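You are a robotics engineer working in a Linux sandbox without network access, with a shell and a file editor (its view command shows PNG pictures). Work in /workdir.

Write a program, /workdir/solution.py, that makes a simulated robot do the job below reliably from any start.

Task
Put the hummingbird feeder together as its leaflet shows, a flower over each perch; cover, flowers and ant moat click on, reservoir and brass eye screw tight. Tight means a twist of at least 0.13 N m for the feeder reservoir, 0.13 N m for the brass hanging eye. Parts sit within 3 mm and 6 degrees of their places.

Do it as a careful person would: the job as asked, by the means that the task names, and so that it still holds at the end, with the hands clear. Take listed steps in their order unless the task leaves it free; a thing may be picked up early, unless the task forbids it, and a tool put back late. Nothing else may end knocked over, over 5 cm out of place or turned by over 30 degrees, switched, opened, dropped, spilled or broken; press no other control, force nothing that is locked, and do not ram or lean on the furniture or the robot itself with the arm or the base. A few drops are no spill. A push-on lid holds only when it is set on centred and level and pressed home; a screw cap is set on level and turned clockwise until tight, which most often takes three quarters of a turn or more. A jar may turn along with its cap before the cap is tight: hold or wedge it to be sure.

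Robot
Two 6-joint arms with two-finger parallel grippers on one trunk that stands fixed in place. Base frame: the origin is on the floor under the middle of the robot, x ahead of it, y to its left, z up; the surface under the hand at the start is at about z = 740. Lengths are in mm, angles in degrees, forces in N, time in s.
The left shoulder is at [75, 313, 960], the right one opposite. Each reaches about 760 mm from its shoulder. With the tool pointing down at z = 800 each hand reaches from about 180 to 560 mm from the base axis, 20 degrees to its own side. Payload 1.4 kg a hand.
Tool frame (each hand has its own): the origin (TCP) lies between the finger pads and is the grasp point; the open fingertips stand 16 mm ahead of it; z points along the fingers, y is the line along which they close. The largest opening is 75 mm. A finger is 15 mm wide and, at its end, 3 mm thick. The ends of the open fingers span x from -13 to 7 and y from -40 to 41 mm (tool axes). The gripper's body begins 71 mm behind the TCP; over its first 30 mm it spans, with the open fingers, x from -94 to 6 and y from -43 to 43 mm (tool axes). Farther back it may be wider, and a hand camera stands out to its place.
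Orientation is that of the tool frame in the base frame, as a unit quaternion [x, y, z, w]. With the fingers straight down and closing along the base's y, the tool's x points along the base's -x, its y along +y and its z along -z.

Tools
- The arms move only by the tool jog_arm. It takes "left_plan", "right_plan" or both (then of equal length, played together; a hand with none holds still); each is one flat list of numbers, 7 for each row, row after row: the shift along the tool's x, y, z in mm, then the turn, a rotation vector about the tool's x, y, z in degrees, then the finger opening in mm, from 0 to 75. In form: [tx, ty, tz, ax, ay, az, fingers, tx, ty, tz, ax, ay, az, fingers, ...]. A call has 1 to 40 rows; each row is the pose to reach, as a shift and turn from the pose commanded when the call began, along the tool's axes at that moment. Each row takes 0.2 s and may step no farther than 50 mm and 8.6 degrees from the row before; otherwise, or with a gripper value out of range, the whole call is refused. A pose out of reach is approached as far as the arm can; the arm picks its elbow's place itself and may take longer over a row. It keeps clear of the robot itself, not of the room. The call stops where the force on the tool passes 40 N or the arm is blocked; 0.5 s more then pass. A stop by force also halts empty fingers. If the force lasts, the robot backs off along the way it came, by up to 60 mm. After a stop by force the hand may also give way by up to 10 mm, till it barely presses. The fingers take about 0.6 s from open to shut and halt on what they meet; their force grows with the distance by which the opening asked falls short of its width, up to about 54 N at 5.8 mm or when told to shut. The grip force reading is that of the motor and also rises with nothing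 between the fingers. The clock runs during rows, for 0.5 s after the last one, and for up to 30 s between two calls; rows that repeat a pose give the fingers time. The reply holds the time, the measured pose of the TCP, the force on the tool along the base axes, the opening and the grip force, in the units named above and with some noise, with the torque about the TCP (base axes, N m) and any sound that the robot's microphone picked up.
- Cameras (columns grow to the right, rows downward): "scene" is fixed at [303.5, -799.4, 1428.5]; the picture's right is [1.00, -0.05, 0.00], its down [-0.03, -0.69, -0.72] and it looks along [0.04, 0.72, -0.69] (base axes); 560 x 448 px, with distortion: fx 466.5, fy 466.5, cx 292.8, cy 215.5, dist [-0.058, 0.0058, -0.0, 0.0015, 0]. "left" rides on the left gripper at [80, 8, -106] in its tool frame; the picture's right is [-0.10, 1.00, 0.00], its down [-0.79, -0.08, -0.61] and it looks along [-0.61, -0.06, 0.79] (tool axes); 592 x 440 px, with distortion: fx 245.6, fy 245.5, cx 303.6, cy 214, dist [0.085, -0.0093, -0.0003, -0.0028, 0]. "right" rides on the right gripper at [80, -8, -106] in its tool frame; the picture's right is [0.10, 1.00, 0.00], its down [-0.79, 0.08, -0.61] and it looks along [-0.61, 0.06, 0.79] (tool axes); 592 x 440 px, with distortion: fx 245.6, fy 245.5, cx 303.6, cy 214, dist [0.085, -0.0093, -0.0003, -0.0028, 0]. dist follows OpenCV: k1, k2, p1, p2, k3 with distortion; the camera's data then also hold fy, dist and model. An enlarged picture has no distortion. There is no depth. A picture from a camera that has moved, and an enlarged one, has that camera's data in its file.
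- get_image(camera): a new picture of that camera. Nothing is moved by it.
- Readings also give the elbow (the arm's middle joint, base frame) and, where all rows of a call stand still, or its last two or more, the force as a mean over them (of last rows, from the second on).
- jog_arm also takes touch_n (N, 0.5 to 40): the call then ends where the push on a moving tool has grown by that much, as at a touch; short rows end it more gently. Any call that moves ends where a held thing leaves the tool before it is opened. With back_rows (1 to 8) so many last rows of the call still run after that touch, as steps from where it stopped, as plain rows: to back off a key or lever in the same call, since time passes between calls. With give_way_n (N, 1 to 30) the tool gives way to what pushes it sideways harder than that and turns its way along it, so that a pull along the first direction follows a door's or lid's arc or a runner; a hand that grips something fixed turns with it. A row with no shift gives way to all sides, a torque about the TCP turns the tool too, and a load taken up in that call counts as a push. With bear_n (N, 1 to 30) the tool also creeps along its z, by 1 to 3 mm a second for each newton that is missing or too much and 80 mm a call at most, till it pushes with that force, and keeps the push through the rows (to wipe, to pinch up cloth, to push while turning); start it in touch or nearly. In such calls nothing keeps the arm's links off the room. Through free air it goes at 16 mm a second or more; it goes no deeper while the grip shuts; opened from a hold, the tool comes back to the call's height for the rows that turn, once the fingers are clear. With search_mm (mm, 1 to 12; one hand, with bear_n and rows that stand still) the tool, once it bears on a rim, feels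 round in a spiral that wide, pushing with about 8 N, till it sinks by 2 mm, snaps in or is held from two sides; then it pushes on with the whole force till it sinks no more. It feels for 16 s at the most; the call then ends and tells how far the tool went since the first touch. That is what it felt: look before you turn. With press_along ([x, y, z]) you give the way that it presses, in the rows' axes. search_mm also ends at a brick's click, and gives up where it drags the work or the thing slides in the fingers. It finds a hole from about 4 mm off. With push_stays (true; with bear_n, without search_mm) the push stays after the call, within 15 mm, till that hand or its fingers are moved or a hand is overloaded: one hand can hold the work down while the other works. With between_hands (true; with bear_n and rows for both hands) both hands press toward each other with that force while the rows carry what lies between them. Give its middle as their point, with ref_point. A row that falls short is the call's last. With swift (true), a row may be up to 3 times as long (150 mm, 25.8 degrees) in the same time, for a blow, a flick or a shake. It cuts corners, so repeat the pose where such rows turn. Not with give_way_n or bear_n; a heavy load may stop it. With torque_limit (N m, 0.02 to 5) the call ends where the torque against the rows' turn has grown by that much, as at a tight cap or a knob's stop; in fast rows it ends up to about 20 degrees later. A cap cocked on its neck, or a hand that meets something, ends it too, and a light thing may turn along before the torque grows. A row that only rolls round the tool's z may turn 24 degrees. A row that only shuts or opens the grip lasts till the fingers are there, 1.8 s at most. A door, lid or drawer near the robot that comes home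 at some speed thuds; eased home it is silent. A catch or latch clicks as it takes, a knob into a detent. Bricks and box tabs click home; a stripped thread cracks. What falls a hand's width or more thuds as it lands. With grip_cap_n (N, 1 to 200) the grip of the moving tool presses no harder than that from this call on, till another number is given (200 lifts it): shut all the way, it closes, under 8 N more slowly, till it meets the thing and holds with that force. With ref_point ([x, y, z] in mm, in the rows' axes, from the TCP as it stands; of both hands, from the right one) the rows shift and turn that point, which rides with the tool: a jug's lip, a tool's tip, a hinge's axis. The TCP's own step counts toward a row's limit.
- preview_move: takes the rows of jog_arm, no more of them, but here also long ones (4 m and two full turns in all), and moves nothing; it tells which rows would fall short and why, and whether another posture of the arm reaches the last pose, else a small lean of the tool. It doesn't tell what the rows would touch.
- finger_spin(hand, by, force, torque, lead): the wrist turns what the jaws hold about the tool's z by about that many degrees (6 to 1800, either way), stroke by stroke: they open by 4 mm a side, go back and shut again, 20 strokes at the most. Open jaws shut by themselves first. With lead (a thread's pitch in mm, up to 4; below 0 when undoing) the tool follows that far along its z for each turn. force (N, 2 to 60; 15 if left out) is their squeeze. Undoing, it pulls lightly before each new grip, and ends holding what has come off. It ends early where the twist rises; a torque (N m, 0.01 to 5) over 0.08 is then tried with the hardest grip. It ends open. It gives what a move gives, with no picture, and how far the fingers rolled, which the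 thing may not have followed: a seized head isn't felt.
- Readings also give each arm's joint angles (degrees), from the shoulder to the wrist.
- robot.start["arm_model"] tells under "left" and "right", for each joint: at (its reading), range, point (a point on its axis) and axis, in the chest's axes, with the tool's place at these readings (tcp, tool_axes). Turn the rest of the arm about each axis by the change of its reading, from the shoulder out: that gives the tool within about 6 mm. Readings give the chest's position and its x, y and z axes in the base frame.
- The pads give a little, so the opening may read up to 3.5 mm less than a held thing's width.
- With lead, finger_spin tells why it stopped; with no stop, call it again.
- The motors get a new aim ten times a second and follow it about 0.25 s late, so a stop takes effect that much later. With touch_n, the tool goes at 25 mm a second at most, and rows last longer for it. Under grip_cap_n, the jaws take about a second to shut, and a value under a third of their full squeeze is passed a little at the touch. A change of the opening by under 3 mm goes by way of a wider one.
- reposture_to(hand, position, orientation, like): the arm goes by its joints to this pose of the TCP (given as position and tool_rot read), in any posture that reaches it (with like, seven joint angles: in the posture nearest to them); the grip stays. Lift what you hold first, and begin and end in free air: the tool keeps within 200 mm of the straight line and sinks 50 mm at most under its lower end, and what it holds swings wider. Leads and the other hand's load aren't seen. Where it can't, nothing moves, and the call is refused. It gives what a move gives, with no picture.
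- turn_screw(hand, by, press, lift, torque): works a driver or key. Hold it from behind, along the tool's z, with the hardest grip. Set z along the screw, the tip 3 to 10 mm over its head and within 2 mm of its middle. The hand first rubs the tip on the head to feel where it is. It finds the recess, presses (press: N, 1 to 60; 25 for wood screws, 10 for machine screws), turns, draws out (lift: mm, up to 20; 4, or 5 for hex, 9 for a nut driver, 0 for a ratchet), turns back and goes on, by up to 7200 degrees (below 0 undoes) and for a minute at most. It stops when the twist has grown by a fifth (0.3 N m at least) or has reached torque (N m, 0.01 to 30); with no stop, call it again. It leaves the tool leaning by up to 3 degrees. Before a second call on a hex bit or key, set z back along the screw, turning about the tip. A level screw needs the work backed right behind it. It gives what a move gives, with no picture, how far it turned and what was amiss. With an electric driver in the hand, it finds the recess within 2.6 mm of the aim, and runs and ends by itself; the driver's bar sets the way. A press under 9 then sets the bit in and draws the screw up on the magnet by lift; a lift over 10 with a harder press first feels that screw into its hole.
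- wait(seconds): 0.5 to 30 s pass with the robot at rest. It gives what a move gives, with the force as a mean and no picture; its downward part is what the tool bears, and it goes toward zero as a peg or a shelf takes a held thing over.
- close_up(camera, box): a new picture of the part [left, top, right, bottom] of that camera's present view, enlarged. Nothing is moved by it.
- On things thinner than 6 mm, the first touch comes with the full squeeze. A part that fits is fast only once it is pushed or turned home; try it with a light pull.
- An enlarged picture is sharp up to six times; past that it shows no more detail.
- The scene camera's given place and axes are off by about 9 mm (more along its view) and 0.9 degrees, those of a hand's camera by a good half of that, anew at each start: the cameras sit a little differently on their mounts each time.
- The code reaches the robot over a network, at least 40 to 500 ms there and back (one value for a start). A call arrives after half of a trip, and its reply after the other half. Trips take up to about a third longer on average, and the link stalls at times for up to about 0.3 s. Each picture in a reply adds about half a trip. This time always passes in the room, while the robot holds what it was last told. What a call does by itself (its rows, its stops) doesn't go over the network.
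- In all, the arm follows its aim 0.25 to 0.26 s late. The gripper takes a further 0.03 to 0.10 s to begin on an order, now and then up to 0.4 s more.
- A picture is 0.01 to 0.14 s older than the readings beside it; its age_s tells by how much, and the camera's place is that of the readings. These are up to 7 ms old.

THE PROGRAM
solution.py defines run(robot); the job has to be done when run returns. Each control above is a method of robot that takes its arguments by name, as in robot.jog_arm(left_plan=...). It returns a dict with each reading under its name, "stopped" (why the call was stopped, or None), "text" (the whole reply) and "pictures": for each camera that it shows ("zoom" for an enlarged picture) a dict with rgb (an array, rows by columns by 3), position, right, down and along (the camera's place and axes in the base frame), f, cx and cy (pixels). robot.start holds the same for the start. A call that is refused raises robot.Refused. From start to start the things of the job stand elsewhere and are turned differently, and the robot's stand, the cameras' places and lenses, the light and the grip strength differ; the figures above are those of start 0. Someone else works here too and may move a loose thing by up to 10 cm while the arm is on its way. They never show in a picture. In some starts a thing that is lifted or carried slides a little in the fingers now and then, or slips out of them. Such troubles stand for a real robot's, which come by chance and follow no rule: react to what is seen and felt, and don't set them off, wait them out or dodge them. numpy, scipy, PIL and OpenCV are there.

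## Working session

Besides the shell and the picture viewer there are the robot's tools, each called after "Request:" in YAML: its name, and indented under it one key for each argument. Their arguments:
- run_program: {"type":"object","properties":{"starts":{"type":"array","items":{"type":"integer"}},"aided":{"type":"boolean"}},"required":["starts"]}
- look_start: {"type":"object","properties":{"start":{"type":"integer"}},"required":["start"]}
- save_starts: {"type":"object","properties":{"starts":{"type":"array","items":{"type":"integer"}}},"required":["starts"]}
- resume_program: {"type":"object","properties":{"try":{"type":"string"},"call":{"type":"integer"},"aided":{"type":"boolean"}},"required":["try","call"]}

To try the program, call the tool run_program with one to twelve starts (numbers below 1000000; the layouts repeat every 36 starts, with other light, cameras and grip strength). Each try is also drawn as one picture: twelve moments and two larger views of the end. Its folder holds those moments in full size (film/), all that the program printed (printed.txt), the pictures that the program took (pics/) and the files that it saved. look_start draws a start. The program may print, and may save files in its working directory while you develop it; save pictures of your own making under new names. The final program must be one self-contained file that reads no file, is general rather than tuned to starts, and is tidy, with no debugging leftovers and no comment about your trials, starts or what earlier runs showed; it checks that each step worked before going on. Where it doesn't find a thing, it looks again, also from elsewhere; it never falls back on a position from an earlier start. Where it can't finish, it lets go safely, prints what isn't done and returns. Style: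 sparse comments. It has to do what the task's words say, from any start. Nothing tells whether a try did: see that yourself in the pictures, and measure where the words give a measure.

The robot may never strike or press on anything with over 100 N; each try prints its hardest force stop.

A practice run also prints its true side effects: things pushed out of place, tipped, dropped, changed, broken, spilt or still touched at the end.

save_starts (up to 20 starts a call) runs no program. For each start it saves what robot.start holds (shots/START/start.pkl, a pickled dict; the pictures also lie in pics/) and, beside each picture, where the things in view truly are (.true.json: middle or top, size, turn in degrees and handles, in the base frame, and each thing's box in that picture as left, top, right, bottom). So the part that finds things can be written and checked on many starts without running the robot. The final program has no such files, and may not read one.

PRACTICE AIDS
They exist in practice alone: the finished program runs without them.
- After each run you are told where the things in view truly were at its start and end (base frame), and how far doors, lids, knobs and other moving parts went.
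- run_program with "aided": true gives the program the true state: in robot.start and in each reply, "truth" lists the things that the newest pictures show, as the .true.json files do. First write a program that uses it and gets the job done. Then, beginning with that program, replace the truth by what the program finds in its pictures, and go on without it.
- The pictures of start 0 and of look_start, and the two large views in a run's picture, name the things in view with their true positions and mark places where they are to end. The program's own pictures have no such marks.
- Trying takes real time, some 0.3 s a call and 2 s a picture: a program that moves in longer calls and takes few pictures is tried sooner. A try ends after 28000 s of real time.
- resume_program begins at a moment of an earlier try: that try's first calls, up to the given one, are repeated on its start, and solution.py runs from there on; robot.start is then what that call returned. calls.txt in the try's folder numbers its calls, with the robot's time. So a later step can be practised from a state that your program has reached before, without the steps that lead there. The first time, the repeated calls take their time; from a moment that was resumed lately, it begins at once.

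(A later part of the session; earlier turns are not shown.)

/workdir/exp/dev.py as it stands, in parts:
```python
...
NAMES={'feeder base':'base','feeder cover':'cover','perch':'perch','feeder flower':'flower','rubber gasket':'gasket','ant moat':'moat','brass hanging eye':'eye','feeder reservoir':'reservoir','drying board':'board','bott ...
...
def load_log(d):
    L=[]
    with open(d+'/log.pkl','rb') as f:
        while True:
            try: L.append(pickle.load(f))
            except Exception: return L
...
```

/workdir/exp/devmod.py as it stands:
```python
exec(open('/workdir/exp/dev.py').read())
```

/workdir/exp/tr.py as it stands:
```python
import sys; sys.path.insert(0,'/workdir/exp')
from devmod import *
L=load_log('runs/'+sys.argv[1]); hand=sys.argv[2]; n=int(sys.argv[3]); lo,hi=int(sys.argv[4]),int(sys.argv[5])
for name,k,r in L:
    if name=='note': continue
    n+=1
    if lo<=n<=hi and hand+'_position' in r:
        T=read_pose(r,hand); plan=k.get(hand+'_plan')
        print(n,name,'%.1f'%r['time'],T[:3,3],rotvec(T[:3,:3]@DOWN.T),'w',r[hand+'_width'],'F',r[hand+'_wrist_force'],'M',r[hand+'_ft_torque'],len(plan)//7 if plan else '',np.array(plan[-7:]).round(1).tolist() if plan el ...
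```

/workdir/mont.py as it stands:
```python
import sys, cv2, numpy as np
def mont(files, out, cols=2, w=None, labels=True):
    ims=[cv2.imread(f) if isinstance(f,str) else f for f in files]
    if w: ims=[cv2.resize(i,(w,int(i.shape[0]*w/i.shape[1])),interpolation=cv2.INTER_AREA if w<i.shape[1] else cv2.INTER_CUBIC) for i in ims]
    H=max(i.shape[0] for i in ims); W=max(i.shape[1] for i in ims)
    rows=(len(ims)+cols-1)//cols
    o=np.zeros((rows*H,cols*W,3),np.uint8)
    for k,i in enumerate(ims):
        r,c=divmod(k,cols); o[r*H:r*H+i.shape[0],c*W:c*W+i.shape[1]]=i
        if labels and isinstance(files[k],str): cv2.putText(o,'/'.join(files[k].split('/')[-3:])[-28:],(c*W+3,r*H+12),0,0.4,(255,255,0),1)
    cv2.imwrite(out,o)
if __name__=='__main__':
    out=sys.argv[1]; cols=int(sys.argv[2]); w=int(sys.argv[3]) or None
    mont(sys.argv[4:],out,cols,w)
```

```bash
cd /workdir; cat > exp/tt.py <<'E'
import sys; sys.path.insert(0,'/workdir/exp')
from devmod import *
L=load_log('runs/'+sys.argv[1]); n=int(sys.argv[2]); ks=sys.argv[3:]; last=None
for name,k,r in L:
    if name=='note': continue
    n+=1
    if r.get('pictures') and 'truth' in r:
        s=[(NAMES[t['name']],[int(x) for x in t['centre']],int(t['yaw']),t['tilt']) for t in r['truth'] if NAMES[t['name']] in ks]
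        if s!=last: print(n,*s)
        last=s
E
python3 exp/tt.py 022_start16 307 base cover reservoir; python3 exp/tr.py 022_start16 left 307 339 348 | cut -c1-170; python3 mont.py tmp/m.png 4 400 $(ls runs/022_start16/pics/*.png | tail -8)
```

```text
315 ('base', [359, 79, 754], 97, 0) ('cover', [359, 78, 778], -84, 0) ('reservoir', [359, 78, 848], 137, 0)
317 ('base', [359, 79, 754], 97, 0) ('cover', [359, 78, 778], -84, 0) ('reservoir', [359, 79, 848], 107, 0)
319 ('base', [359, 79, 754], 97, 0) ('cover', [360, 79, 778], -84, 0) ('reservoir', [360, 79, 847], 77, 0)
321 ('base', [359, 79, 754], 97, 0) ('cover', [360, 79, 778], -85, 0) ('reservoir', [361, 79, 847], 47, 0)
323 ('base', [359, 79, 754], 97, 0) ('cover', [360, 80, 778], -85, 1) ('reservoir', [361, 79, 847], 17, 1)
331 ('base', [359, 80, 754], 97, 0) ('cover', [359, 81, 778], -87, 0) ('reservoir', [358, 81, 847], -12, 0)
333 ('base', [359, 80, 754], 97, 0) ('cover', [359, 81, 777], -87, 0) ('reservoir', [359, 81, 846], -43, 0)
335 ('base', [359, 80, 754], 97, 0) ('cover', [359, 81, 777], -87, 0) ('reservoir', [359, 81, 846], -73, 0)
337 ('base', [359, 80, 754], 97, 0) ('cover', [359, 81, 778], -87, 0) ('reservoir', [359, 81, 846], -102, 0)
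339 ('base', [359, 80, 754], 97, 0) ('cover', [359, 81, 778], -88, 0) ('reservoir', [360, 81, 846], -132, 1)
346 ('base', [353, 84, 754], 96, 0) ('cover', [354, 84, 778], -93, 0) ('reservoir', [354, 84, 846], -163, 0)
348 ('base', [354, 84, 754], 96, 0) ('cover', [354, 84, 778], -93, 0) ('reservoir', [354, 84, 845], 167, 0)
350 ('base', [354, 84, 754], 96, 0) ('cover', [354, 84, 778], -93, 0) ('reservoir', [354, 84, 845], 138, 0)
352 ('base', [354, 84, 754], 96, 0) ('cover', [354, 84, 778], -93, 0) ('reservoir', [354, 84, 845], 108, 0)
340 jog_arm 376.6 [359.7  79.5 875.1] [ -7.74  -7.37 -72.74] w 54.5 F [-0.7, 0.0, 2.8] M [-0.01, -0.21, -0.01] 3 [-10.7, 7.2, -26.4, -3.7, -3.5, -0.9, 0.0] {} 
341 jog_arm 377.6 [359.7  79.5 875.1] [ -7.74  -7.37 -72.74] w 71.8 F [0.3, -0.4, 0.5] M [0.04, 0.0, -0.01] 1 [0.0, 0.0, 0.0, 0.0, 0.0, 0.0, 72.0] {} 
342 jog_arm 382.4 [357.9  84.1 871.7] [  5.59 -11.42  66.36] w 71.8 F [0.6, 0.1, 0.3] M [-0.04, 0.0, 0.01] 20 [5.3, -1.9, -6.4, -27.1, -5.9, -137.4, 72.0] {} 
343 jog_arm 383.3 [357.   83.  873.5] [  5.23 -10.95  67.3 ] w 71.8 F [1.2, -0.7, -0.4] M [-0.03, -0.06, -0.05] 2 [3.4, 0.2, -5.6, 0.1, 2.2, -0.7, 72.0] {} 
344 jog_arm 384.8 [356.5  83.  874.1] [  5.23 -10.83  67.56] w 54.9 F [0.7, -1.5, 0.7] M [0.02, -0.04, 0.02] 1 [0.0, 0.0, 0.0, 0.0, 0.0, 0.0, 0.0] {} 
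345 jog_arm 386.8 [357.5  84.  872.1] [  2.8  -10.87  37.63] w 54.9 F [-2.2, 1.6, 8.2] M [-0.26, -0.22, 0.05] 7 [-2.0, 5.8, 34.4, 1.2, 0.6, 31.0, 0.0] {} 
347 jog_arm 388.9 [355.3  81.7 871.8] [-0.11 -9.76  7.58] w 54.9 F [-2.8, 3.1, 11.3] M [-0.29, -0.33, 0.05] 7 [6.4, -2.9, 3.7, 5.3, 1.2, 30.5, 0.0] {} heard: snap
```

View /workdir/tmp/m.png

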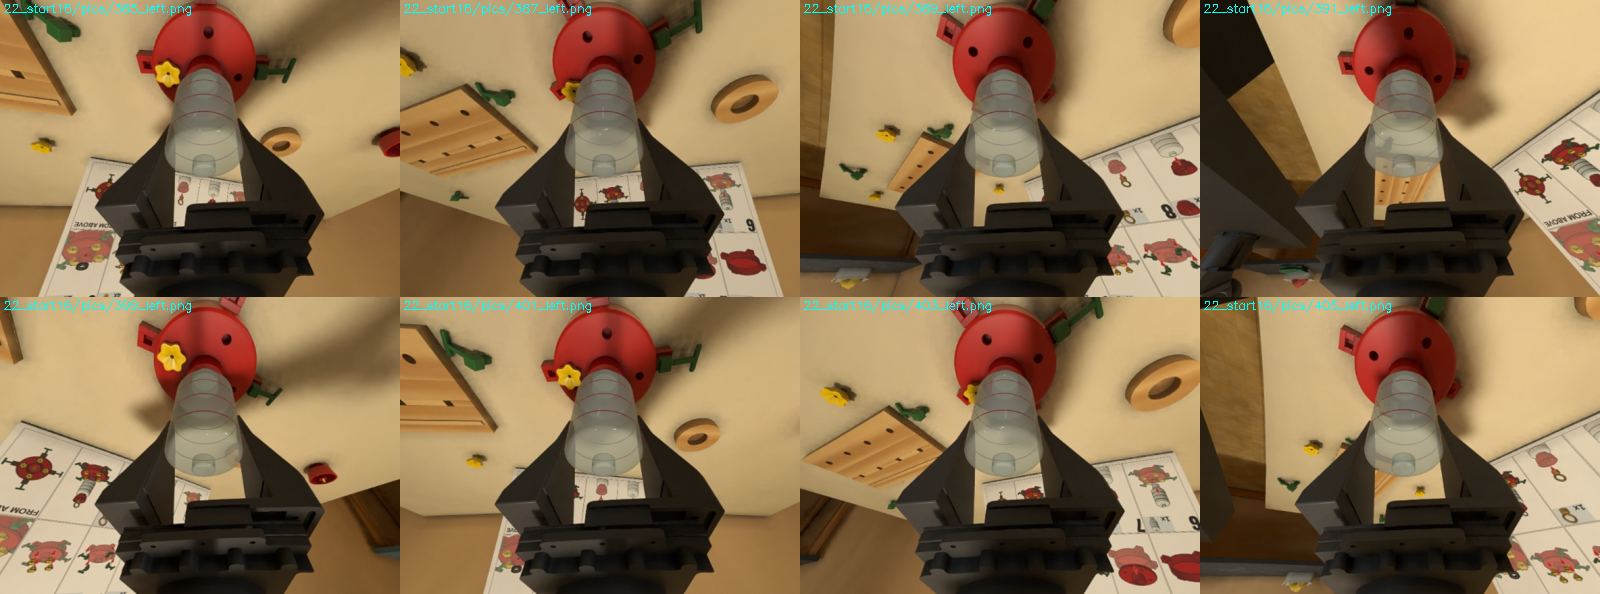

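```bash
cd /workdir; ls; wc -l src/*.py exp/*.py; cat solution.py
```

```text
exp
mont.py
pics
runs
shots
solution.py
src
start0
tmp
   100 src/a_geom.py
   121 src/b_mesh.py
   107 src/c_parts.py
   202 src/d_vision.py
    66 src/e_kin.py
   208 src/f_arm.py
   175 src/g_world.py
   166 src/h_plan.py
   163 src/i_job.py
    18 exp/an1.py
    16 exp/an10.py
    14 exp/an11.py
    17 exp/an12.py
    16 exp/an13.py
    15 exp/an14.py
    44 exp/an2.py
    11 exp/an3.py
    16 exp/an4.py
    11 exp/an5.py
    15 exp/an6.py
    15 exp/an7.py
    12 exp/an8.py
    15 exp/an9.py
    32 exp/cal1.py
    40 exp/cal2.py
    32 exp/cal3.py
    24 exp/cal4.py
    79 exp/dev.py
     1 exp/devmod.py
    37 exp/fingerfit.py
    58 exp/lib0.py
    29 exp/models.py
    18 exp/plot.py
    76 exp/shapefit.py
    22 exp/steps.py
     9 exp/tr.py
    10 exp/tt.py
    20 exp/vz.py
  2030 total
import sys; sys.path.insert(0,'/workdir/exp')
from devmod import *
exec(open('/workdir/exp/steps.py').read())
@guarded
def run(robot):
    c=DEV.load(robot,'021_start16/state_307.pkl'); L,R=c.arms; arm=L
    base,cover=c.base,kinds(c,'cover')[0]; res=arm.load; H=inv(res.pose); tip=res.pose[:3,3]
    goal=cover.T@SEATS['reservoir'][1][0]
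    def spin(T0,a): return pose(rot_z(a)@T0[:3,:3],T0[:3,3])
    for s in range(3):
        arm.push(0,tip,2); arm.grip(72); T0=res.T
        back=max(a for a in range(0,200,10) if all(arm.angles(spin(T0,b)@H)[1]>6 for b in range(0,a+1,10)))
        arm.follow([spin(T0,a)@H for a in np.linspace(0,back,back//8+2)[1:]],rest=1); arm.settle(spin(T0,back)@H,1.5,(0,0,0),2); arm.grip(0); DEV.say('back',back,arm.width); T0=res.T
        for k in range(min(back//30,6)):
            r=arm.follow([pose(rot_z(-30*k-a)@T0[:3,:3],np.r_[T0[:2,3],res.T[2,3]])@H for a in range(5,31,5)],rest=1,force=10,tip=tip)
            t=c.call('get_image',camera='left')['truth']; t={NAMES[x['name']]:x for x in t}
            DEV.say(gap(goal,res.T)[:3],arm.force,arm.torque[2],(arm.aim-arm.q)[5].round(2),DEV.text(r),[(t[k]['centre'],t[k]['yaw']) for k in ('base','reservoir')])
        DEV.save(c)
```

```bash
cd /workdir; cat src/a_geom.py src/b_mesh.py src/c_parts.py
```

```text
"""Assembles the hummingbird feeder in the order of its leaflet.

Lengths are in mm and angles in degrees. A pose is a 4 x 4 matrix in the base frame.
"""
import functools
import itertools

import cv2
import numpy as np
from scipy.spatial import ConvexHull
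from scipy.spatial.transform import Rotation

TABLE = 740.0
UP = np.array([0.0, 0.0, 1.0])
DOWN = np.diag([-1.0, 1.0, -1.0])
HANDS = ("left", "right")
norm = np.linalg.norm


# ---------------------------------------------------------------- poses

def rot(vector):
    return cv2.Rodrigues(np.radians(np.asarray(vector, float)))[0]


def rot_x(angle):
    return rot([angle, 0, 0])


def rot_y(angle):
    return rot([0, angle, 0])


def rot_z(angle):
    return rot([0, 0, angle])


def rotvec(R):
    return Rotation.from_matrix(R).as_rotvec(degrees=True)


def pose(R=None, p=(0, 0, 0)):
    T = np.eye(4)
    if R is not None:
        T[:3, :3] = R
    T[:3, 3] = p
    return T


def inv(T):
    return pose(T[:3, :3].T, -T[:3, :3].T @ T[:3, 3])


def apply(T, points):
    return np.asarray(points, float) @ T[:3, :3].T + T[:3, 3]


def shifted(T, by):
    return pose(T[:3, :3], T[:3, 3] + by)


def raised(T, by):
    return shifted(T, UP * by)


def nudged(T, d):
    """T shifted by d[:3] and turned about its own origin by d[3:]."""
    return pose(rot(d[3:]) @ T[:3, :3], T[:3, 3] + d[:3])


def gap(A, B):
    """The nudge that takes A to B."""
    return np.r_[B[:3, 3] - A[:3, 3], rotvec(B[:3, :3] @ A[:3, :3].T)]


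def unit(v):
    return v / (norm(v, axis=-1, keepdims=True) + 1e-12)


def wrap(angle, period=360.0):
    return (angle + period / 2) % period - period / 2


def heading(v):
    return np.degrees(np.arctan2(v[1], v[0]))


def angle_between(a, b):
    return np.degrees(np.arccos(np.clip(unit(a) @ unit(b), -1, 1)))


def swing(a, b):
    """The shortest rotation that takes direction a to direction b."""
    return rot(unit(np.cross(a, b)) * angle_between(a, b))


def levelled(T):
    return pose(swing(T[:3, 2], UP) @ T[:3, :3], T[:3, 3])


# ---------------------------------------------------------------- shapes

def lathe(profile, n=48, lobes=0):
    """A solid of revolution from (radius, height[, lobe depth]) points, listed outside upward."""
    a = np.arange(n) * 2 * np.pi / n
    V, F = [], []
    for point in profile:
        r = max(point[0], 0.01) + (point[2] * np.cos(lobes * a) if len(point) > 2 else 0)
        V.append(np.c_[r * np.cos(a), r * np.sin(a), np.full(n, point[1])])
    i, j = np.arange(n), (np.arange(n) + 1) % n
    for k in range(0, n * (len(profile) - 1), n):
        F += [np.c_[k + i, k + j, k + n + j], np.c_[k + i, k + n + j, k + n + i]]
    return np.vstack(V), np.vstack(F)


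def hull(points):
    V = np.asarray(points, float)
    shell = ConvexHull(V)
    F = shell.simplices.copy()
    flip = np.sum(np.cross(V[F[:, 1]] - V[F[:, 0]], V[F[:, 2]] - V[F[:, 0]]) * shell.equations[:, :3], 1) < 0
    F[flip] = F[flip, ::-1]
    return V, F


def box(xs, ys, zs, r=0.0):
    """A box whose edges are rounded with radius r."""
    signs = np.array(list(itertools.product((-1, 1), repeat=3)), float)
    span = np.array([xs, ys, zs], float)
    core = span.mean(1) + signs * ((span[:, 1] - span[:, 0]) / 2 - r)
    if r == 0:
        return core, hull(signs)[1]
    octant = unit(np.array([d for d in itertools.product((0, 1, 2), repeat=3) if max(d) == 2], float) + 0.02)
    bulge = signs[:, None] * octant
    return (core[:, None] + r * bulge).reshape(-1, 3), hull((signs[:, None] + 0.3 * bulge).reshape(-1, 3))[1]


def arc(r, z, radius, start, end, n=4):
    return [(r + radius * np.cos(a), z + radius * np.sin(a)) for a in np.radians(np.linspace(start, end, n))]


def circle(r, z, x=0.0, n=32):
    a = np.arange(n) * 2 * np.pi / n
    return np.c_[x + r * np.cos(a), r * np.sin(a), np.full(n, z)]


def placed(piece, T):
    return apply(T, piece[0]), piece[1]


class Shape:
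    """Triangles with their edges, and closed lines that are drawn on them."""

    def __init__(self, colour, pieces, lines=(), creases=True):
        self.colour, self.pieces, self.lines = colour, pieces, lines
        starts = np.cumsum([0] + [len(v) for v, _ in pieces])
        V = np.vstack([v for v, _ in pieces])
        self.F = F = np.vstack([f + s for (_, f), s in zip(pieces, starts)])
        self.N = unit(np.cross(V[F[:, 1]] - V[F[:, 0]], V[F[:, 2]] - V[F[:, 0]]))
        halves = np.sort(np.vstack([F[:, [0, 1]], F[:, [1, 2]], F[:, [2, 0]]]), 1)
        order = np.lexsort(halves.T)
        halves, face = halves[order], order % len(F)
        twin = np.flatnonzero((halves[1:] == halves[:-1]).all(1))
        self.E, self.sides = halves[twin], np.c_[face[twin], face[twin + 1]]
        self.sharp = np.sum(self.N[self.sides[:, 0]] * self.N[self.sides[:, 1]], 1) < 0.75
        self.creases = creases
        self.L = np.zeros((0, 2), int)
        for line in lines:
            i = len(V) + np.arange(len(line))
            V, self.L = np.vstack([V, line]), np.vstack([self.L, np.c_[i, np.roll(i, -1)]])
        self.V = V
        self.shell = V[ConvexHull(V).vertices]
        self.middle = (V.min(0) + V.max(0)) / 2
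        self.radius = norm(V - self.middle, axis=1).max()

    def screen(self, T):
        """Per facing triangle, the map from a point in the camera's frame to its three weights."""
        A, B, C = apply(T, self.V)[self.F].transpose(1, 0, 2)
        M = np.stack([np.cross(B, C), np.cross(C, A), np.cross(A, B)])
        det = np.sum(A * M[0], 1)
        facing = det < -1e-6
        return (M[:, facing] / det[facing, None]).astype(np.float32)

    def edges(self, T, spacing):
        """Points on the edges that may show from a camera at the origin, with their directions."""
        V, N = apply(T, self.V), self.N @ T[:3, :3].T
        facing = -np.sum(N * unit(V[self.F[:, 0]]), 1)[self.sides]
        front = facing > 0
        rim = front[:, 0] != front[:, 1]
        pick = np.flatnonzero(rim | (self.sharp & front[:, 0] & self.creases))
        E = np.vstack([self.E[pick], self.L])
        a, b = V[E[:, 0]], V[E[:, 1]]
        across = unit(np.cross(a, b))
        outward = N[self.sides[pick, np.argmin(facing[pick], 1)]] + 0.1 * N[self.sides[pick]].sum(1)
        smooth = np.flatnonzero(~self.sharp[pick])
        across[:len(pick)] *= np.sign(np.sum(across[:len(pick)] * outward, 1))[:, None]
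        across[smooth] = unit(N[self.sides[pick[smooth]]].sum(1))
        length = np.r_[0, np.cumsum(norm(unit(b) - unit(a), axis=1))]
        at = np.arange(spacing / 2, length[-1], spacing)
        k = np.searchsorted(length, at) - 1
        t = ((at - length[k]) / (length[k + 1] - length[k]))[:, None]
        grazing = self.sharp & (front & (facing < 0.3)).any(1)
        kinds = np.vstack([np.c_[rim, grazing, rim & False][pick], np.tile([False, False, True], (len(self.L), 1))])
        return a[k] * (1 - t) + b[k] * t, across[k], kinds[k].T, (E[k], t)


def covered(screen, points, margin=None):
    """Which points lie behind a screen's triangles; with no margin, anywhere on a ray through them."""
    p = points.astype(np.float32)
    a, b, c = (p @ m.T for m in screen)
    hit = (a >= 0) & (b >= 0) & (c >= 0)
    if margin is not None:
        hit &= a + b + c > (1 + margin / norm(p, axis=1))[:, None]
    return hit.any(1)


def joined(members):
    """One shape from (shape, pose) pairs of one colour."""
    return Shape(members[0][0].colour, [placed(piece, T) for shape, T in members for piece in shape.pieces],
                 [apply(T, line) for shape, T in members for line in shape.lines])


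# ---------------------------------------------------------------- the parts

QUARTERS = [pose(rot_z(a)) for a in (0, 90, 180, 270)]


def square(x, half, z):
    return [(x - half, -half, z), (x + half, -half, z), (x + half, half, z), (x - half, half, z)]


SHAPES = {
    "base": Shape("red", [lathe([(0, 0), (59, 0), (59, 28), (55.8, 28)] + arc(53.8, 5, 2, 0, -90) + [(0, 3)], 72)]
                  + [placed(box((57.5, 79.5), (-10.5, 10.5), (0, 16.5)), T) for T in QUARTERS],
                  [apply(T, square(69, 4.5, 16.5)) for T in QUARTERS]),
    "cover": Shape("red", [lathe([(7.9, 0), (55, 0), (55, 7.2), (59.5, 7.2), (59.5, 10.3), (57, 12.5), (21, 12.5),
                                  (21, 33), (15.4, 33), (15.4, 14.9), (7.9, 14.9), (7.9, 0)], 72)],
                   [apply(T, circle(5, 12.5, 41, 20)) for T in QUARTERS]),
    "perch": Shape("green", [box((-6.9, 6.9), (-6.9, 6.9), (0, 13.8), 1.4), box((-4.05, 4.05), (-4.05, 4.05), (-11.5, 2), 0.8),
                             box((0, 35), (-2.85, 2.85), (3, 8.7), 1.2),
                             placed(lathe(arc(0, -12, 3, -90, 0) + arc(0, 12, 3, 0, 90), 12), pose(rot_x(90), (35, 0, 5.8)))],
                   creases=False),
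    "flower": Shape("yellow", [lathe([(0, 0), (3.5, 0), (4.5, 1), (4.5, 9), (9, 9), (10.5, 12.5, 0.4), (11.3, 15.3, 2),
                                      (13, 20.9, 1.6), (12.9, 21, 1.6), (2, 16.9), (0, 16.9)], 48, 6)],
                    [circle(2, 17.2, n=12)]),
    "gasket": Shape("black", [lathe([(8, 0), (14.5, 0), (14.5, 5.6), (8, 5.6), (8, 0)])]),
    "reservoir": Shape("clear", [lathe([(0, 0), (14.2, 0), (14.2, 19.3), (27.7, 39.2)] + arc(22.1, 109.1, 5.6, 0, 90)
                                       + [(8, 114.7), (8, 124), (0, 124)])],
                       [circle(28, z, n=48) for z in (53.8, 73.5, 93.3)]),
    "moat": Shape("red", [lathe([(0, 0), (16, 0), (16, 12), (23.1, 12), (26.5, 34), (23.4, 34), (20.5, 14), (7, 14),
                                 (7, 34), (3, 34), (3, 41), (2, 42), (0, 42)])]),
    "eye": Shape("brass", [lathe([(0, 0), (8.85, 0), (8.85, 10), (4, 13), (0, 13)], 32),
                           placed(lathe(arc(11.8, 0, 2.35, -180, 180, 11), 32), pose(rot_x(90), (0, 0, 26)))]),
}


def fingers(width, length=5):
    """The two fingers in the tool's frame."""
    levels = ((16, 3.9, -6.4, 0, 0, 1.5, 1.7), (12.9, 7, -9.8, 0, 0, 1.8, 2), (-14.1, 7.3, -32, 0.2, 0.6, 6.4, 6.5),
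              (-37.7, 7.4, -57.9, 2.5, 3.5, 16, 18), (-62, 7.4, -100, 3, 3.5, 27, 27))
    V = np.array([(x, width / 2 + y, z) for z, front, back, a, b, c, d in levels[:length]
                  for x, y in ((front, a), (front, c), (back, d), (back, b))])
    F = [(0, 1, 2), (0, 2, 3)]
    for k, i in itertools.product(range(0, len(V) - 4, 4), range(4)):
        j = (i + 1) % 4
        F += [(k + i, k + 4 + j, k + j), (k + i, k + 4 + i, k + 4 + j)]
    F = np.array(F)
    return Shape("dark", [(V, F), (V * (1, -1, 1), F[:, ::-1])], creases=False)


PALM = Shape("dark", [box((-100, 9), (-62, 62), (-100, -60))])


class Tube:
    def __init__(self, outer, low, high, inner=None):
        self.radii = (-outer if inner is None else inner, outer)
        self.span = np.array([self.radii, (low, high)], float)

    def distance(self, p):
        return distance_to_span(np.stack([np.hypot(p[..., 0], p[..., 1]), p[..., 2]], -1), self.span)


class Block:
    def __init__(self, xs, ys, zs, R=np.eye(3)):
        self.span, self.R = np.array([xs, ys, zs], float), R

    def distance(self, p):
        return distance_to_span(p @ self.R, self.span)


def distance_to_span(p, span):
    d = np.maximum(span[:, 0] - p, p - span[:, 1])
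    return norm(np.maximum(d, 0), axis=-1) + np.minimum(d.max(-1), 0)


SOLIDS = {
    "base": [Tube(59, 0, 28, 55.8), Tube(59, 0, 3)]
            + [Block((57, 79.5), (-10.5, 10.5), (0, 16.5), T[:3, :3]) for T in QUARTERS],
    "cover": [Tube(59.5, 0, 12.5), Tube(21, 0, 33, 15.4)],
    "perch": [Block((-7, 7), (-7, 7), (0, 14)), Block((-4, 4), (-4, 4), (-12, 0)),
              Block((0, 35), (-3, 3), (3, 9)), Block((32, 38), (-15, 15), (3, 9))],
    "flower": [Tube(4.5, 0, 9), Tube(11, 9, 15), Tube(14, 15, 21)],
    "gasket": [Tube(14.5, 0, 5.6)],
    "reservoir": [Tube(14.2, 0, 20), Tube(21, 20, 30), Tube(28, 30, 115), Tube(8, 115, 124)],
    "moat": [Tube(16, 0, 12), Tube(26.5, 12, 34), Tube(3, 34, 42)],
    "eye": [Tube(9, 0, 12), Block((-14.2, 14.2), (-2.4, 2.4), (12, 40.2))],
    "board": [Block((-125, 125), (-75, 75), (0, 19))],
    "stand": [Tube(36, 0, 17)],
    "robot": [Block((-300, 163), (-440, 440), (70, 142))]
             + [Block((-20, 150), (y - 80, y + 80), (100, 300)) for y in (-300, 300)],
    "leaflet": [Block((-4, 200), (-212, 212), (0, 330), rot_y(36))],
}
COUNTS = {"base": 1, "cover": 1, "perch": 4, "flower": 4, "gasket": 1, "reservoir": 1, "moat": 1, "eye": 1}
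# The turn about its own axis after which a part looks the same; 0 for any turn.
SYMMETRY = {"base": 90, "cover": 90, "perch": 360, "flower": 60, "gasket": 0, "reservoir": 0, "moat": 0, "eye": 180}
# What each part goes on, and where.
SEATS = {
    "cover": ("base", [pose(p=(0, 0, 21.2))]),
    "perch": ("base", [T @ pose(p=(69, 0, 16.5)) for T in QUARTERS]),
    "flower": ("cover", [T @ pose(p=(41, 0, 3.3)) for T in QUARTERS]),
    "gasket": ("cover", [pose(p=(0, 0, 14))]),
    "reservoir": ("cover", [pose(p=(0, 0, 20.5))]),
    "moat": ("reservoir", [pose(p=(0, 0, 115))]),
    "eye": ("moat", [pose(p=(0, 0, 34))]),
}
# How far above its seat a part meets the rim of its hole.
ENTRY = {"cover": 6.8, "perch": 11.5, "flower": 9, "gasket": 19, "reservoir": 12.5, "moat": 9, "eye": 8}
```

```bash
cd /workdir; cat src/d_vision.py src/e_kin.py
```

```text
# ---------------------------------------------------------------- pictures

TABLE_COLOUR = np.array([1.14, 1.0, 0.74])
# For each colour: a mix of red, green and blue that the table lacks, and its least share of the brightness.
KEYS = {
    "red": ((1.0, -1.55, 0.55), 0.22),
    "green": ((-1.0, 1.55, -0.55), 0.22),
    "yellow": ((0.0, 0.62, -1.0), 0.2),
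    "brass": ((0.0, 0.62, -1.0), 0.2),
    "clear": ((-0.65, 0.0, 1.0), 0.1),
    "black": ((-0.33, -0.34, -0.33), 0.0),
    "dark": ((-0.6, -0.4, 0.0), 0.0),
}


def soft(x):
    return np.clip(0.5 + 0.5 * x, 0, 1)


def likeness(rgb, colour):
    """How much the pixels look like a colour, from 0 to 1."""
    mix, least = KEYS[colour]
    r, g, b = rgb[..., 0], rgb[..., 1], rgb[..., 2]
    bright = (r + g + b) / 3 + 4
    if colour == "black":
        return soft((0.42 - (r - b) / bright) / 0.12) * soft((85 - bright) / 15)
    if colour == "dark":
        return soft(np.log(85 / bright) / 0.7)
    p = soft(((mix[0] * r + mix[1] * g + mix[2] * b) / bright - least) / (0.14 if colour == "clear" else 0.09))
    if colour in ("yellow", "brass"):
        p = p * soft((2.3 - r / (g + 2)) / 0.2)
    return p


class View:
    """A picture and the pose T of the camera that took it."""

    def __init__(self, picture, balance=1.0):
        self.rgb = cv2.GaussianBlur(picture["rgb"].astype(np.float32), (0, 0), 0.7) * np.float32(balance)
        self.size = np.array(self.rgb.shape[1::-1])
        self.f = picture["f"]
        self.scale = np.array([self.f, picture.get("fy", self.f)])
        self.centre = np.array([picture["cx"], picture["cy"]]) + PIXEL_ORIGIN
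        self.dist = np.array(picture.get("dist", np.zeros(5)), float)
        axes = np.array([picture["right"], picture["down"], picture["along"]], float).T
        self.T = pose(Rotation.from_matrix(axes).as_matrix(), picture["position"])
        self.screens = []

    def hide(self, shape, T, spare):
        """Notes a shape that may hide others, give or take spare mm."""
        self.screens.append((shape.screen(inv(self.T) @ T), spare))

    def pixels(self, points):
        """Pixels of points in the camera's frame."""
        x, y = (points[..., :2] / np.maximum(points[..., 2:], 1.0)).T
        k1, k2, p1, p2, _ = self.dist
        r2 = np.minimum(x * x + y * y, 4.0)
        radial = 1 + k1 * r2 + k2 * r2 * r2
        return np.array([x * radial + 2 * p1 * x * y + p2 * (r2 + 2 * x * x),
                         y * radial + 2 * p2 * x * y + p1 * (r2 + 2 * y * y)]).T * self.scale + self.centre

    def project(self, points):
        return self.pixels(apply(inv(self.T), points))

    def inside(self, pixels, border=0):
        return ((pixels >= border) & (pixels <= self.size - 1 - border)).all(-1)

    def rays(self, pixels):
        x = (np.asarray(pixels, float).reshape(-1, 1, 2) - self.centre) / self.scale
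        x = cv2.undistortPoints(x, np.eye(3), self.dist)[:, 0]
        return unit(np.c_[x, np.ones(len(x))]) @ self.T[:3, :3].T

    def on_level(self, pixels, z):
        rays = self.rays(pixels)
        return self.T[:3, 3] + rays * (z - self.T[2, 3]) / np.minimum(rays[:, 2:], -1e-3)

    def sample(self, pixels):
        u = np.asarray(pixels, np.float32)
        return cv2.remap(self.rgb, u[..., 0], u[..., 1], cv2.INTER_LINEAR, borderMode=cv2.BORDER_REPLICATE)

    def silhouette(self, shape, T, shrink=1):
        mask = np.zeros(self.size[::-1] // shrink, np.uint8)
        corners = np.round((self.project(apply(T, shape.V)) + 0.5) * 16 / shrink - 8).clip(-1e5, 1e5)
        facing = np.sum(shape.N * (shape.V[shape.F[:, 0]] - apply(inv(T), self.T[:3, 3])), 1) < 0
        for triangle in corners.astype(np.int32)[shape.F[facing]]:
            cv2.fillConvexPoly(mask, triangle, 1, shift=4)
        return mask


class Outline:
    """The edges of a shape that a view should show, sampled as points on the shape."""

    def __init__(self, view, shape, T, spacing=5.0):
        self.view, self.colour = view, shape.colour
        C = inv(view.T) @ T
        P, across, (rim, grazing, line), (edge, along) = shape.edges(C, spacing / view.f)
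        normal = unit(view.pixels(P + 0.01 * across) - view.pixels(P))
        step = across * norm(P, axis=1)[:, None] / view.f
        screen = shape.screen(C)
        keep = np.flatnonzero(P[:, 2] > 10)
        keep = keep[~covered(screen, P[keep], 0.7)]
        self.whole = max(len(keep), 1)
        keep = keep[view.inside(view.pixels(P[keep]), 3)]
        for other, spare in view.screens:
            for side in (-1, 1):
                clear = P[keep] + side * (spare * across[keep] + 2 * step[keep])
                keep = keep[~covered(other, clear, -6.0)]
        self.points, self.normal = apply(inv(C), P[keep]), normal[keep]
        self.edge, self.along = edge[keep], along[keep]  # dev
        outer = rim[keep] & ~covered(screen, P[keep] + 2.5 * step[keep])
        # A wall seen at a glancing angle mirrors the table, so the colour may end at either of its edges.
        self.outer = outer | (grazing[keep] & ~rim[keep])
        self.stripe = line[keep] & (shape.colour == "clear")
        self.worth = np.where(outer & ~grazing[keep] | self.stripe, 1.0, 0.35)

    def search(self, T, reach, inner):
        """Finds the picture's edge near each point; returns its pixel and how clear it is."""
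        view = self.view
        at = view.project(apply(T, self.points))
        step = max(0.7, reach / 14)
        offsets = np.arange(-int(reach / step) - 4, int(reach / step) + 5) * step
        line = at[:, None] + offsets[:, None] * self.normal[:, None]
        tangent = self.normal[:, None, ::-1] * (1.3, -1.3)
        rgb = (view.sample(line) + view.sample(line + tangent) + view.sample(line - tangent)) / 3
        like, key, bright = likeness(rgb, self.colour), rgb @ np.float32(KEYS[self.colour][0]), rgb.mean(2) + 12
        level = (bright[:, :-6] + bright[:, 6:]) / 2
        drop = (key[:, 2:-4] - key[:, 4:-2]) / level
        score = np.clip(drop, 0, None) * np.clip(like[:, :-6] - like[:, 6:], 0, 1) * self.outer[:, None] * 6
        if self.colour == "clear":
            red = (rgb[..., 0] - rgb[..., 1]) / bright
            ridge = red[:, 3:-3] - np.maximum(red[:, :-6], red[:, 6:])
            score = np.where(self.stripe[:, None], 5 * np.clip(ridge, 0, None), 2.5 * score)
        if inner:
            change = norm(rgb[:, 2:-4] - rgb[:, 4:-2], axis=2) / level
            plain = 2 * change * np.maximum(like[:, :-6], like[:, 6:] * ~self.outer[:, None])
            score = np.where((score.max(1) > 0.25)[:, None], score, np.minimum(plain, 0.25 + 0.1 * plain))
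        offsets = offsets[3:-3]
        k = 1 + np.argmax((np.sqrt(score) * np.exp(-0.5 * (offsets / reach) ** 2))[:, 1:-1], 1)
        a, b, c = (score[np.arange(len(k)), k + d] for d in (-1, 0, 1))
        fine = np.clip(0.5 * (a - c) / np.minimum(a - 2 * b + c, -1e-6), -1, 1)
        out = offsets[k] + fine * step + EDGE_BIAS * self.outer
        return at + out[:, None] * self.normal, np.clip((b - 0.06) / 0.4, 0, 1)

    def misfit(self, T, found):
        """Each point's distance from its edge in pixels, and its change with a nudge of T."""
        view, world = self.view, apply(T, self.points)
        P = apply(inv(view.T), world)
        at = view.pixels(P)
        slope = np.stack([np.sum((view.pixels(P + 0.01 * d) - at) * self.normal, 1) * 100
                          for d in view.T[:3, :3]], 1)
        return (np.sum((found - at) * self.normal, 1),
                np.c_[slope, np.radians(np.cross(world - T[:3, 3], slope))])


class Fit:
    """A shape's pose T, how well it is known (info), and the share of its edges that agree (score)."""

    def __init__(self, T, info=np.zeros((6, 6)), score=0.0, shown=0.0):
        self.T, self.info, self.score, self.shown = T, info, score, shown

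    def blend(self, T, spread):
        """The pose that best agrees with the fit and with T, which is known to within spread."""
        prior = np.diag(1.0 / np.square(spread))
        return nudged(self.T, np.linalg.solve(self.info + prior, prior @ gap(self.T, T)))


def fit(views, shapes, T, reach=4.0, slack=(8, 8, 8, 10, 10, 10), rounds=7):
    """Moves a shape until its edges lie on those of the views; slack is how far off T may be.

    A glossy rim makes a part look thinner or thicker, so the outline may also swell by some tenths of a mm.
    """
    prior, anchor, swell = np.diag(1.0 / np.square(np.r_[slack, 0.2])), T, 0.0
    for n in range(rounds):
        late = n >= rounds - 3
        matches = []
        for view, shape in zip(views, shapes if isinstance(shapes, list) else [shapes] * len(views)):
            per_mm = view.f / norm(T[:3, 3] - view.T[:3, 3])
            pixels = max(2.5, per_mm * max(0.55, reach * 0.55 ** max(n - 1, 0)))
            outline = Outline(view, shape, T, np.clip(shape.radius * per_mm / (40 if late else 16), 1.5, 12))
            if len(outline.points) > 5:
                matches.append((outline, per_mm, pixels / 3) + outline.search(T, pixels, late))
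        if not matches:
            return Fit(T)
        for _ in range(3):
            info, pull = np.zeros((7, 7)), np.zeros(7)
            agree = seen = whole = 0
            for outline, per_mm, spread, found, clear in matches:
                error, slope = outline.misfit(T, found)
                error, slope = error - swell * per_mm * outline.outer, np.c_[slope, per_mm * outline.outer]
                worth = outline.worth
                weight = np.sqrt(worth) * clear / (1 + (error / spread) ** 2) ** 2 / spread ** 2 * min(1, 40 / len(error))
                info += slope.T @ (slope * weight[:, None])
                pull += slope.T @ (error * weight)
                agree += worth @ ((np.abs(error) < max(1.6, 0.3 * per_mm)) & (clear > 0.25))
                seen += worth.sum()
                whole += worth.sum() * outline.whole / len(error)
            step = np.linalg.solve(info + prior, pull + prior @ np.r_[gap(T, anchor), -swell])
            T, swell = nudged(T, step[:6]), swell + step[6]
    info = info[:6, :6] - np.outer(info[6, :6], info[6, :6]) / (info[6, 6] + prior[6, 6])
    return Fit(T, info, agree / seen, seen / whole)


# ---------------------------------------------------------------- kinematics

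# The left arm; the right one is its mirror image. Per joint: the step to it, its axis and its sense.
SHOULDER = np.array([60.0, 300.0, 960.0])
LINKS = (((0, 0, 0), 2, -1), ((20, 0, 0), 1, 1), ((0, 0, 264), 1, 1),
         ((-60, 0, 245), 1, 1), ((0, 0, 74), 0, -1), ((0, 0, 0), 1, 1))
FLANGE = pose(rot_x(90), (44, -166.3, 0))
LIMITS = np.array([(-148, 173), (-88, 118), (2, 175), (-88, 88), (2, 178), (-118, 118)], float)
JOINTS = [0, 1, 3, 4, 5, 6]
MIRROR = {"left": np.ones(4), "right": np.array([1.0, -1.0, 1.0, 1.0])}


def spins(axis, angles):
    """Poses that turn about one coordinate axis."""
    a, i, j = np.radians(angles), (axis + 1) % 3, (axis + 2) % 3
    T = np.tile(np.eye(4), np.shape(a) + (1, 1))
    T[..., i, i] = T[..., j, j] = np.cos(a)
    T[..., j, i], T[..., i, j] = np.sin(a), -np.sin(a)
    return T


def forward(hand, q):
    """The tool's pose, and the joints' axes and places, for joint angles q[..., 6]."""
    T, axes, places, m = pose(p=SHOULDER), [], [], MIRROR[hand]
    for j, (step, axis, sense) in enumerate(LINKS):
        turn = spins(axis, sense * q[..., j])
        turn[..., :3, 3] = step
        T = T @ turn
        axes.append(sense * T[..., :3, axis] * m[:3] * m[1])
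        places.append(T[..., :3, 3] * m[:3])
    return T @ FLANGE * np.outer(m, m), np.stack(axes, -2), np.stack(places, -2)


def inverse(hand, T):
    """Joint angles for tool poses T[..., 4, 4], and how many degrees they keep from their limits."""
    m = MIRROR[hand]
    wrist = T * np.outer(m, m) @ inv(FLANGE)
    x, y, z = np.moveaxis(wrist[..., :3, 3] - SHOULDER, -1, 0)
    q0 = -np.degrees(np.arctan2(y, x))
    R = spins(2, q0) @ wrist
    pitch = np.arctan2(R[..., 0, 1], R[..., 2, 1]) + np.pi
    r, z = np.hypot(x, y) - 20 - 74 * np.sin(pitch), z - 74 * np.cos(pitch)
    upper, lower, kink = 264, np.hypot(60, 245), np.arctan2(60, 245)
    bend = np.arccos(np.clip((r * r + z * z - upper ** 2 - lower ** 2) / (2 * upper * lower), -1, 1))
    q1 = np.arctan2(r, z) - np.arctan2(lower * np.sin(bend), upper + lower * np.cos(bend))
    q = np.degrees(np.stack([np.radians(q0), q1, bend + kink, pitch - q1 - bend - kink,
                             np.arccos(np.clip(R[..., 1, 1], -1, 1)), np.arctan2(-R[..., 1, 0], R[..., 1, 2])], -1))
    spare = np.minimum(q - LIMITS[:, 0], LIMITS[:, 1] - q).min(-1)
    return q, np.minimum(spare, np.minimum(np.degrees(bend) - 12, 70 - np.abs(q[..., 4] - 90)))


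def leverage(axes, places, point):
    """The nudge at a point per degree about each axis, as columns."""
    return np.vstack([np.radians(np.cross(axes, point - places)).T, axes.T])


def gravity(hand, q):
    """The torque of the arm's own weight on each joint, in N m."""
    T, axes, places = forward(hand, q)
    hand_middle = T[..., :3, 3] + T[..., :3, :3] @ (-44, 0, -110)
    masses = ((1, 1.2, places[..., 1:3, :].mean(-2)), (2, 0.9, places[..., 2:4, :].mean(-2)),
              (4, 0.8, places[..., 4, :]), (5, 0.9, hand_middle))
    return sum(kg * (np.arange(6) <= last) * np.sum(np.cross(at[..., None, :] - places, -0.00981 * UP) * axes, -1)
               for last, kg, at in masses)
```

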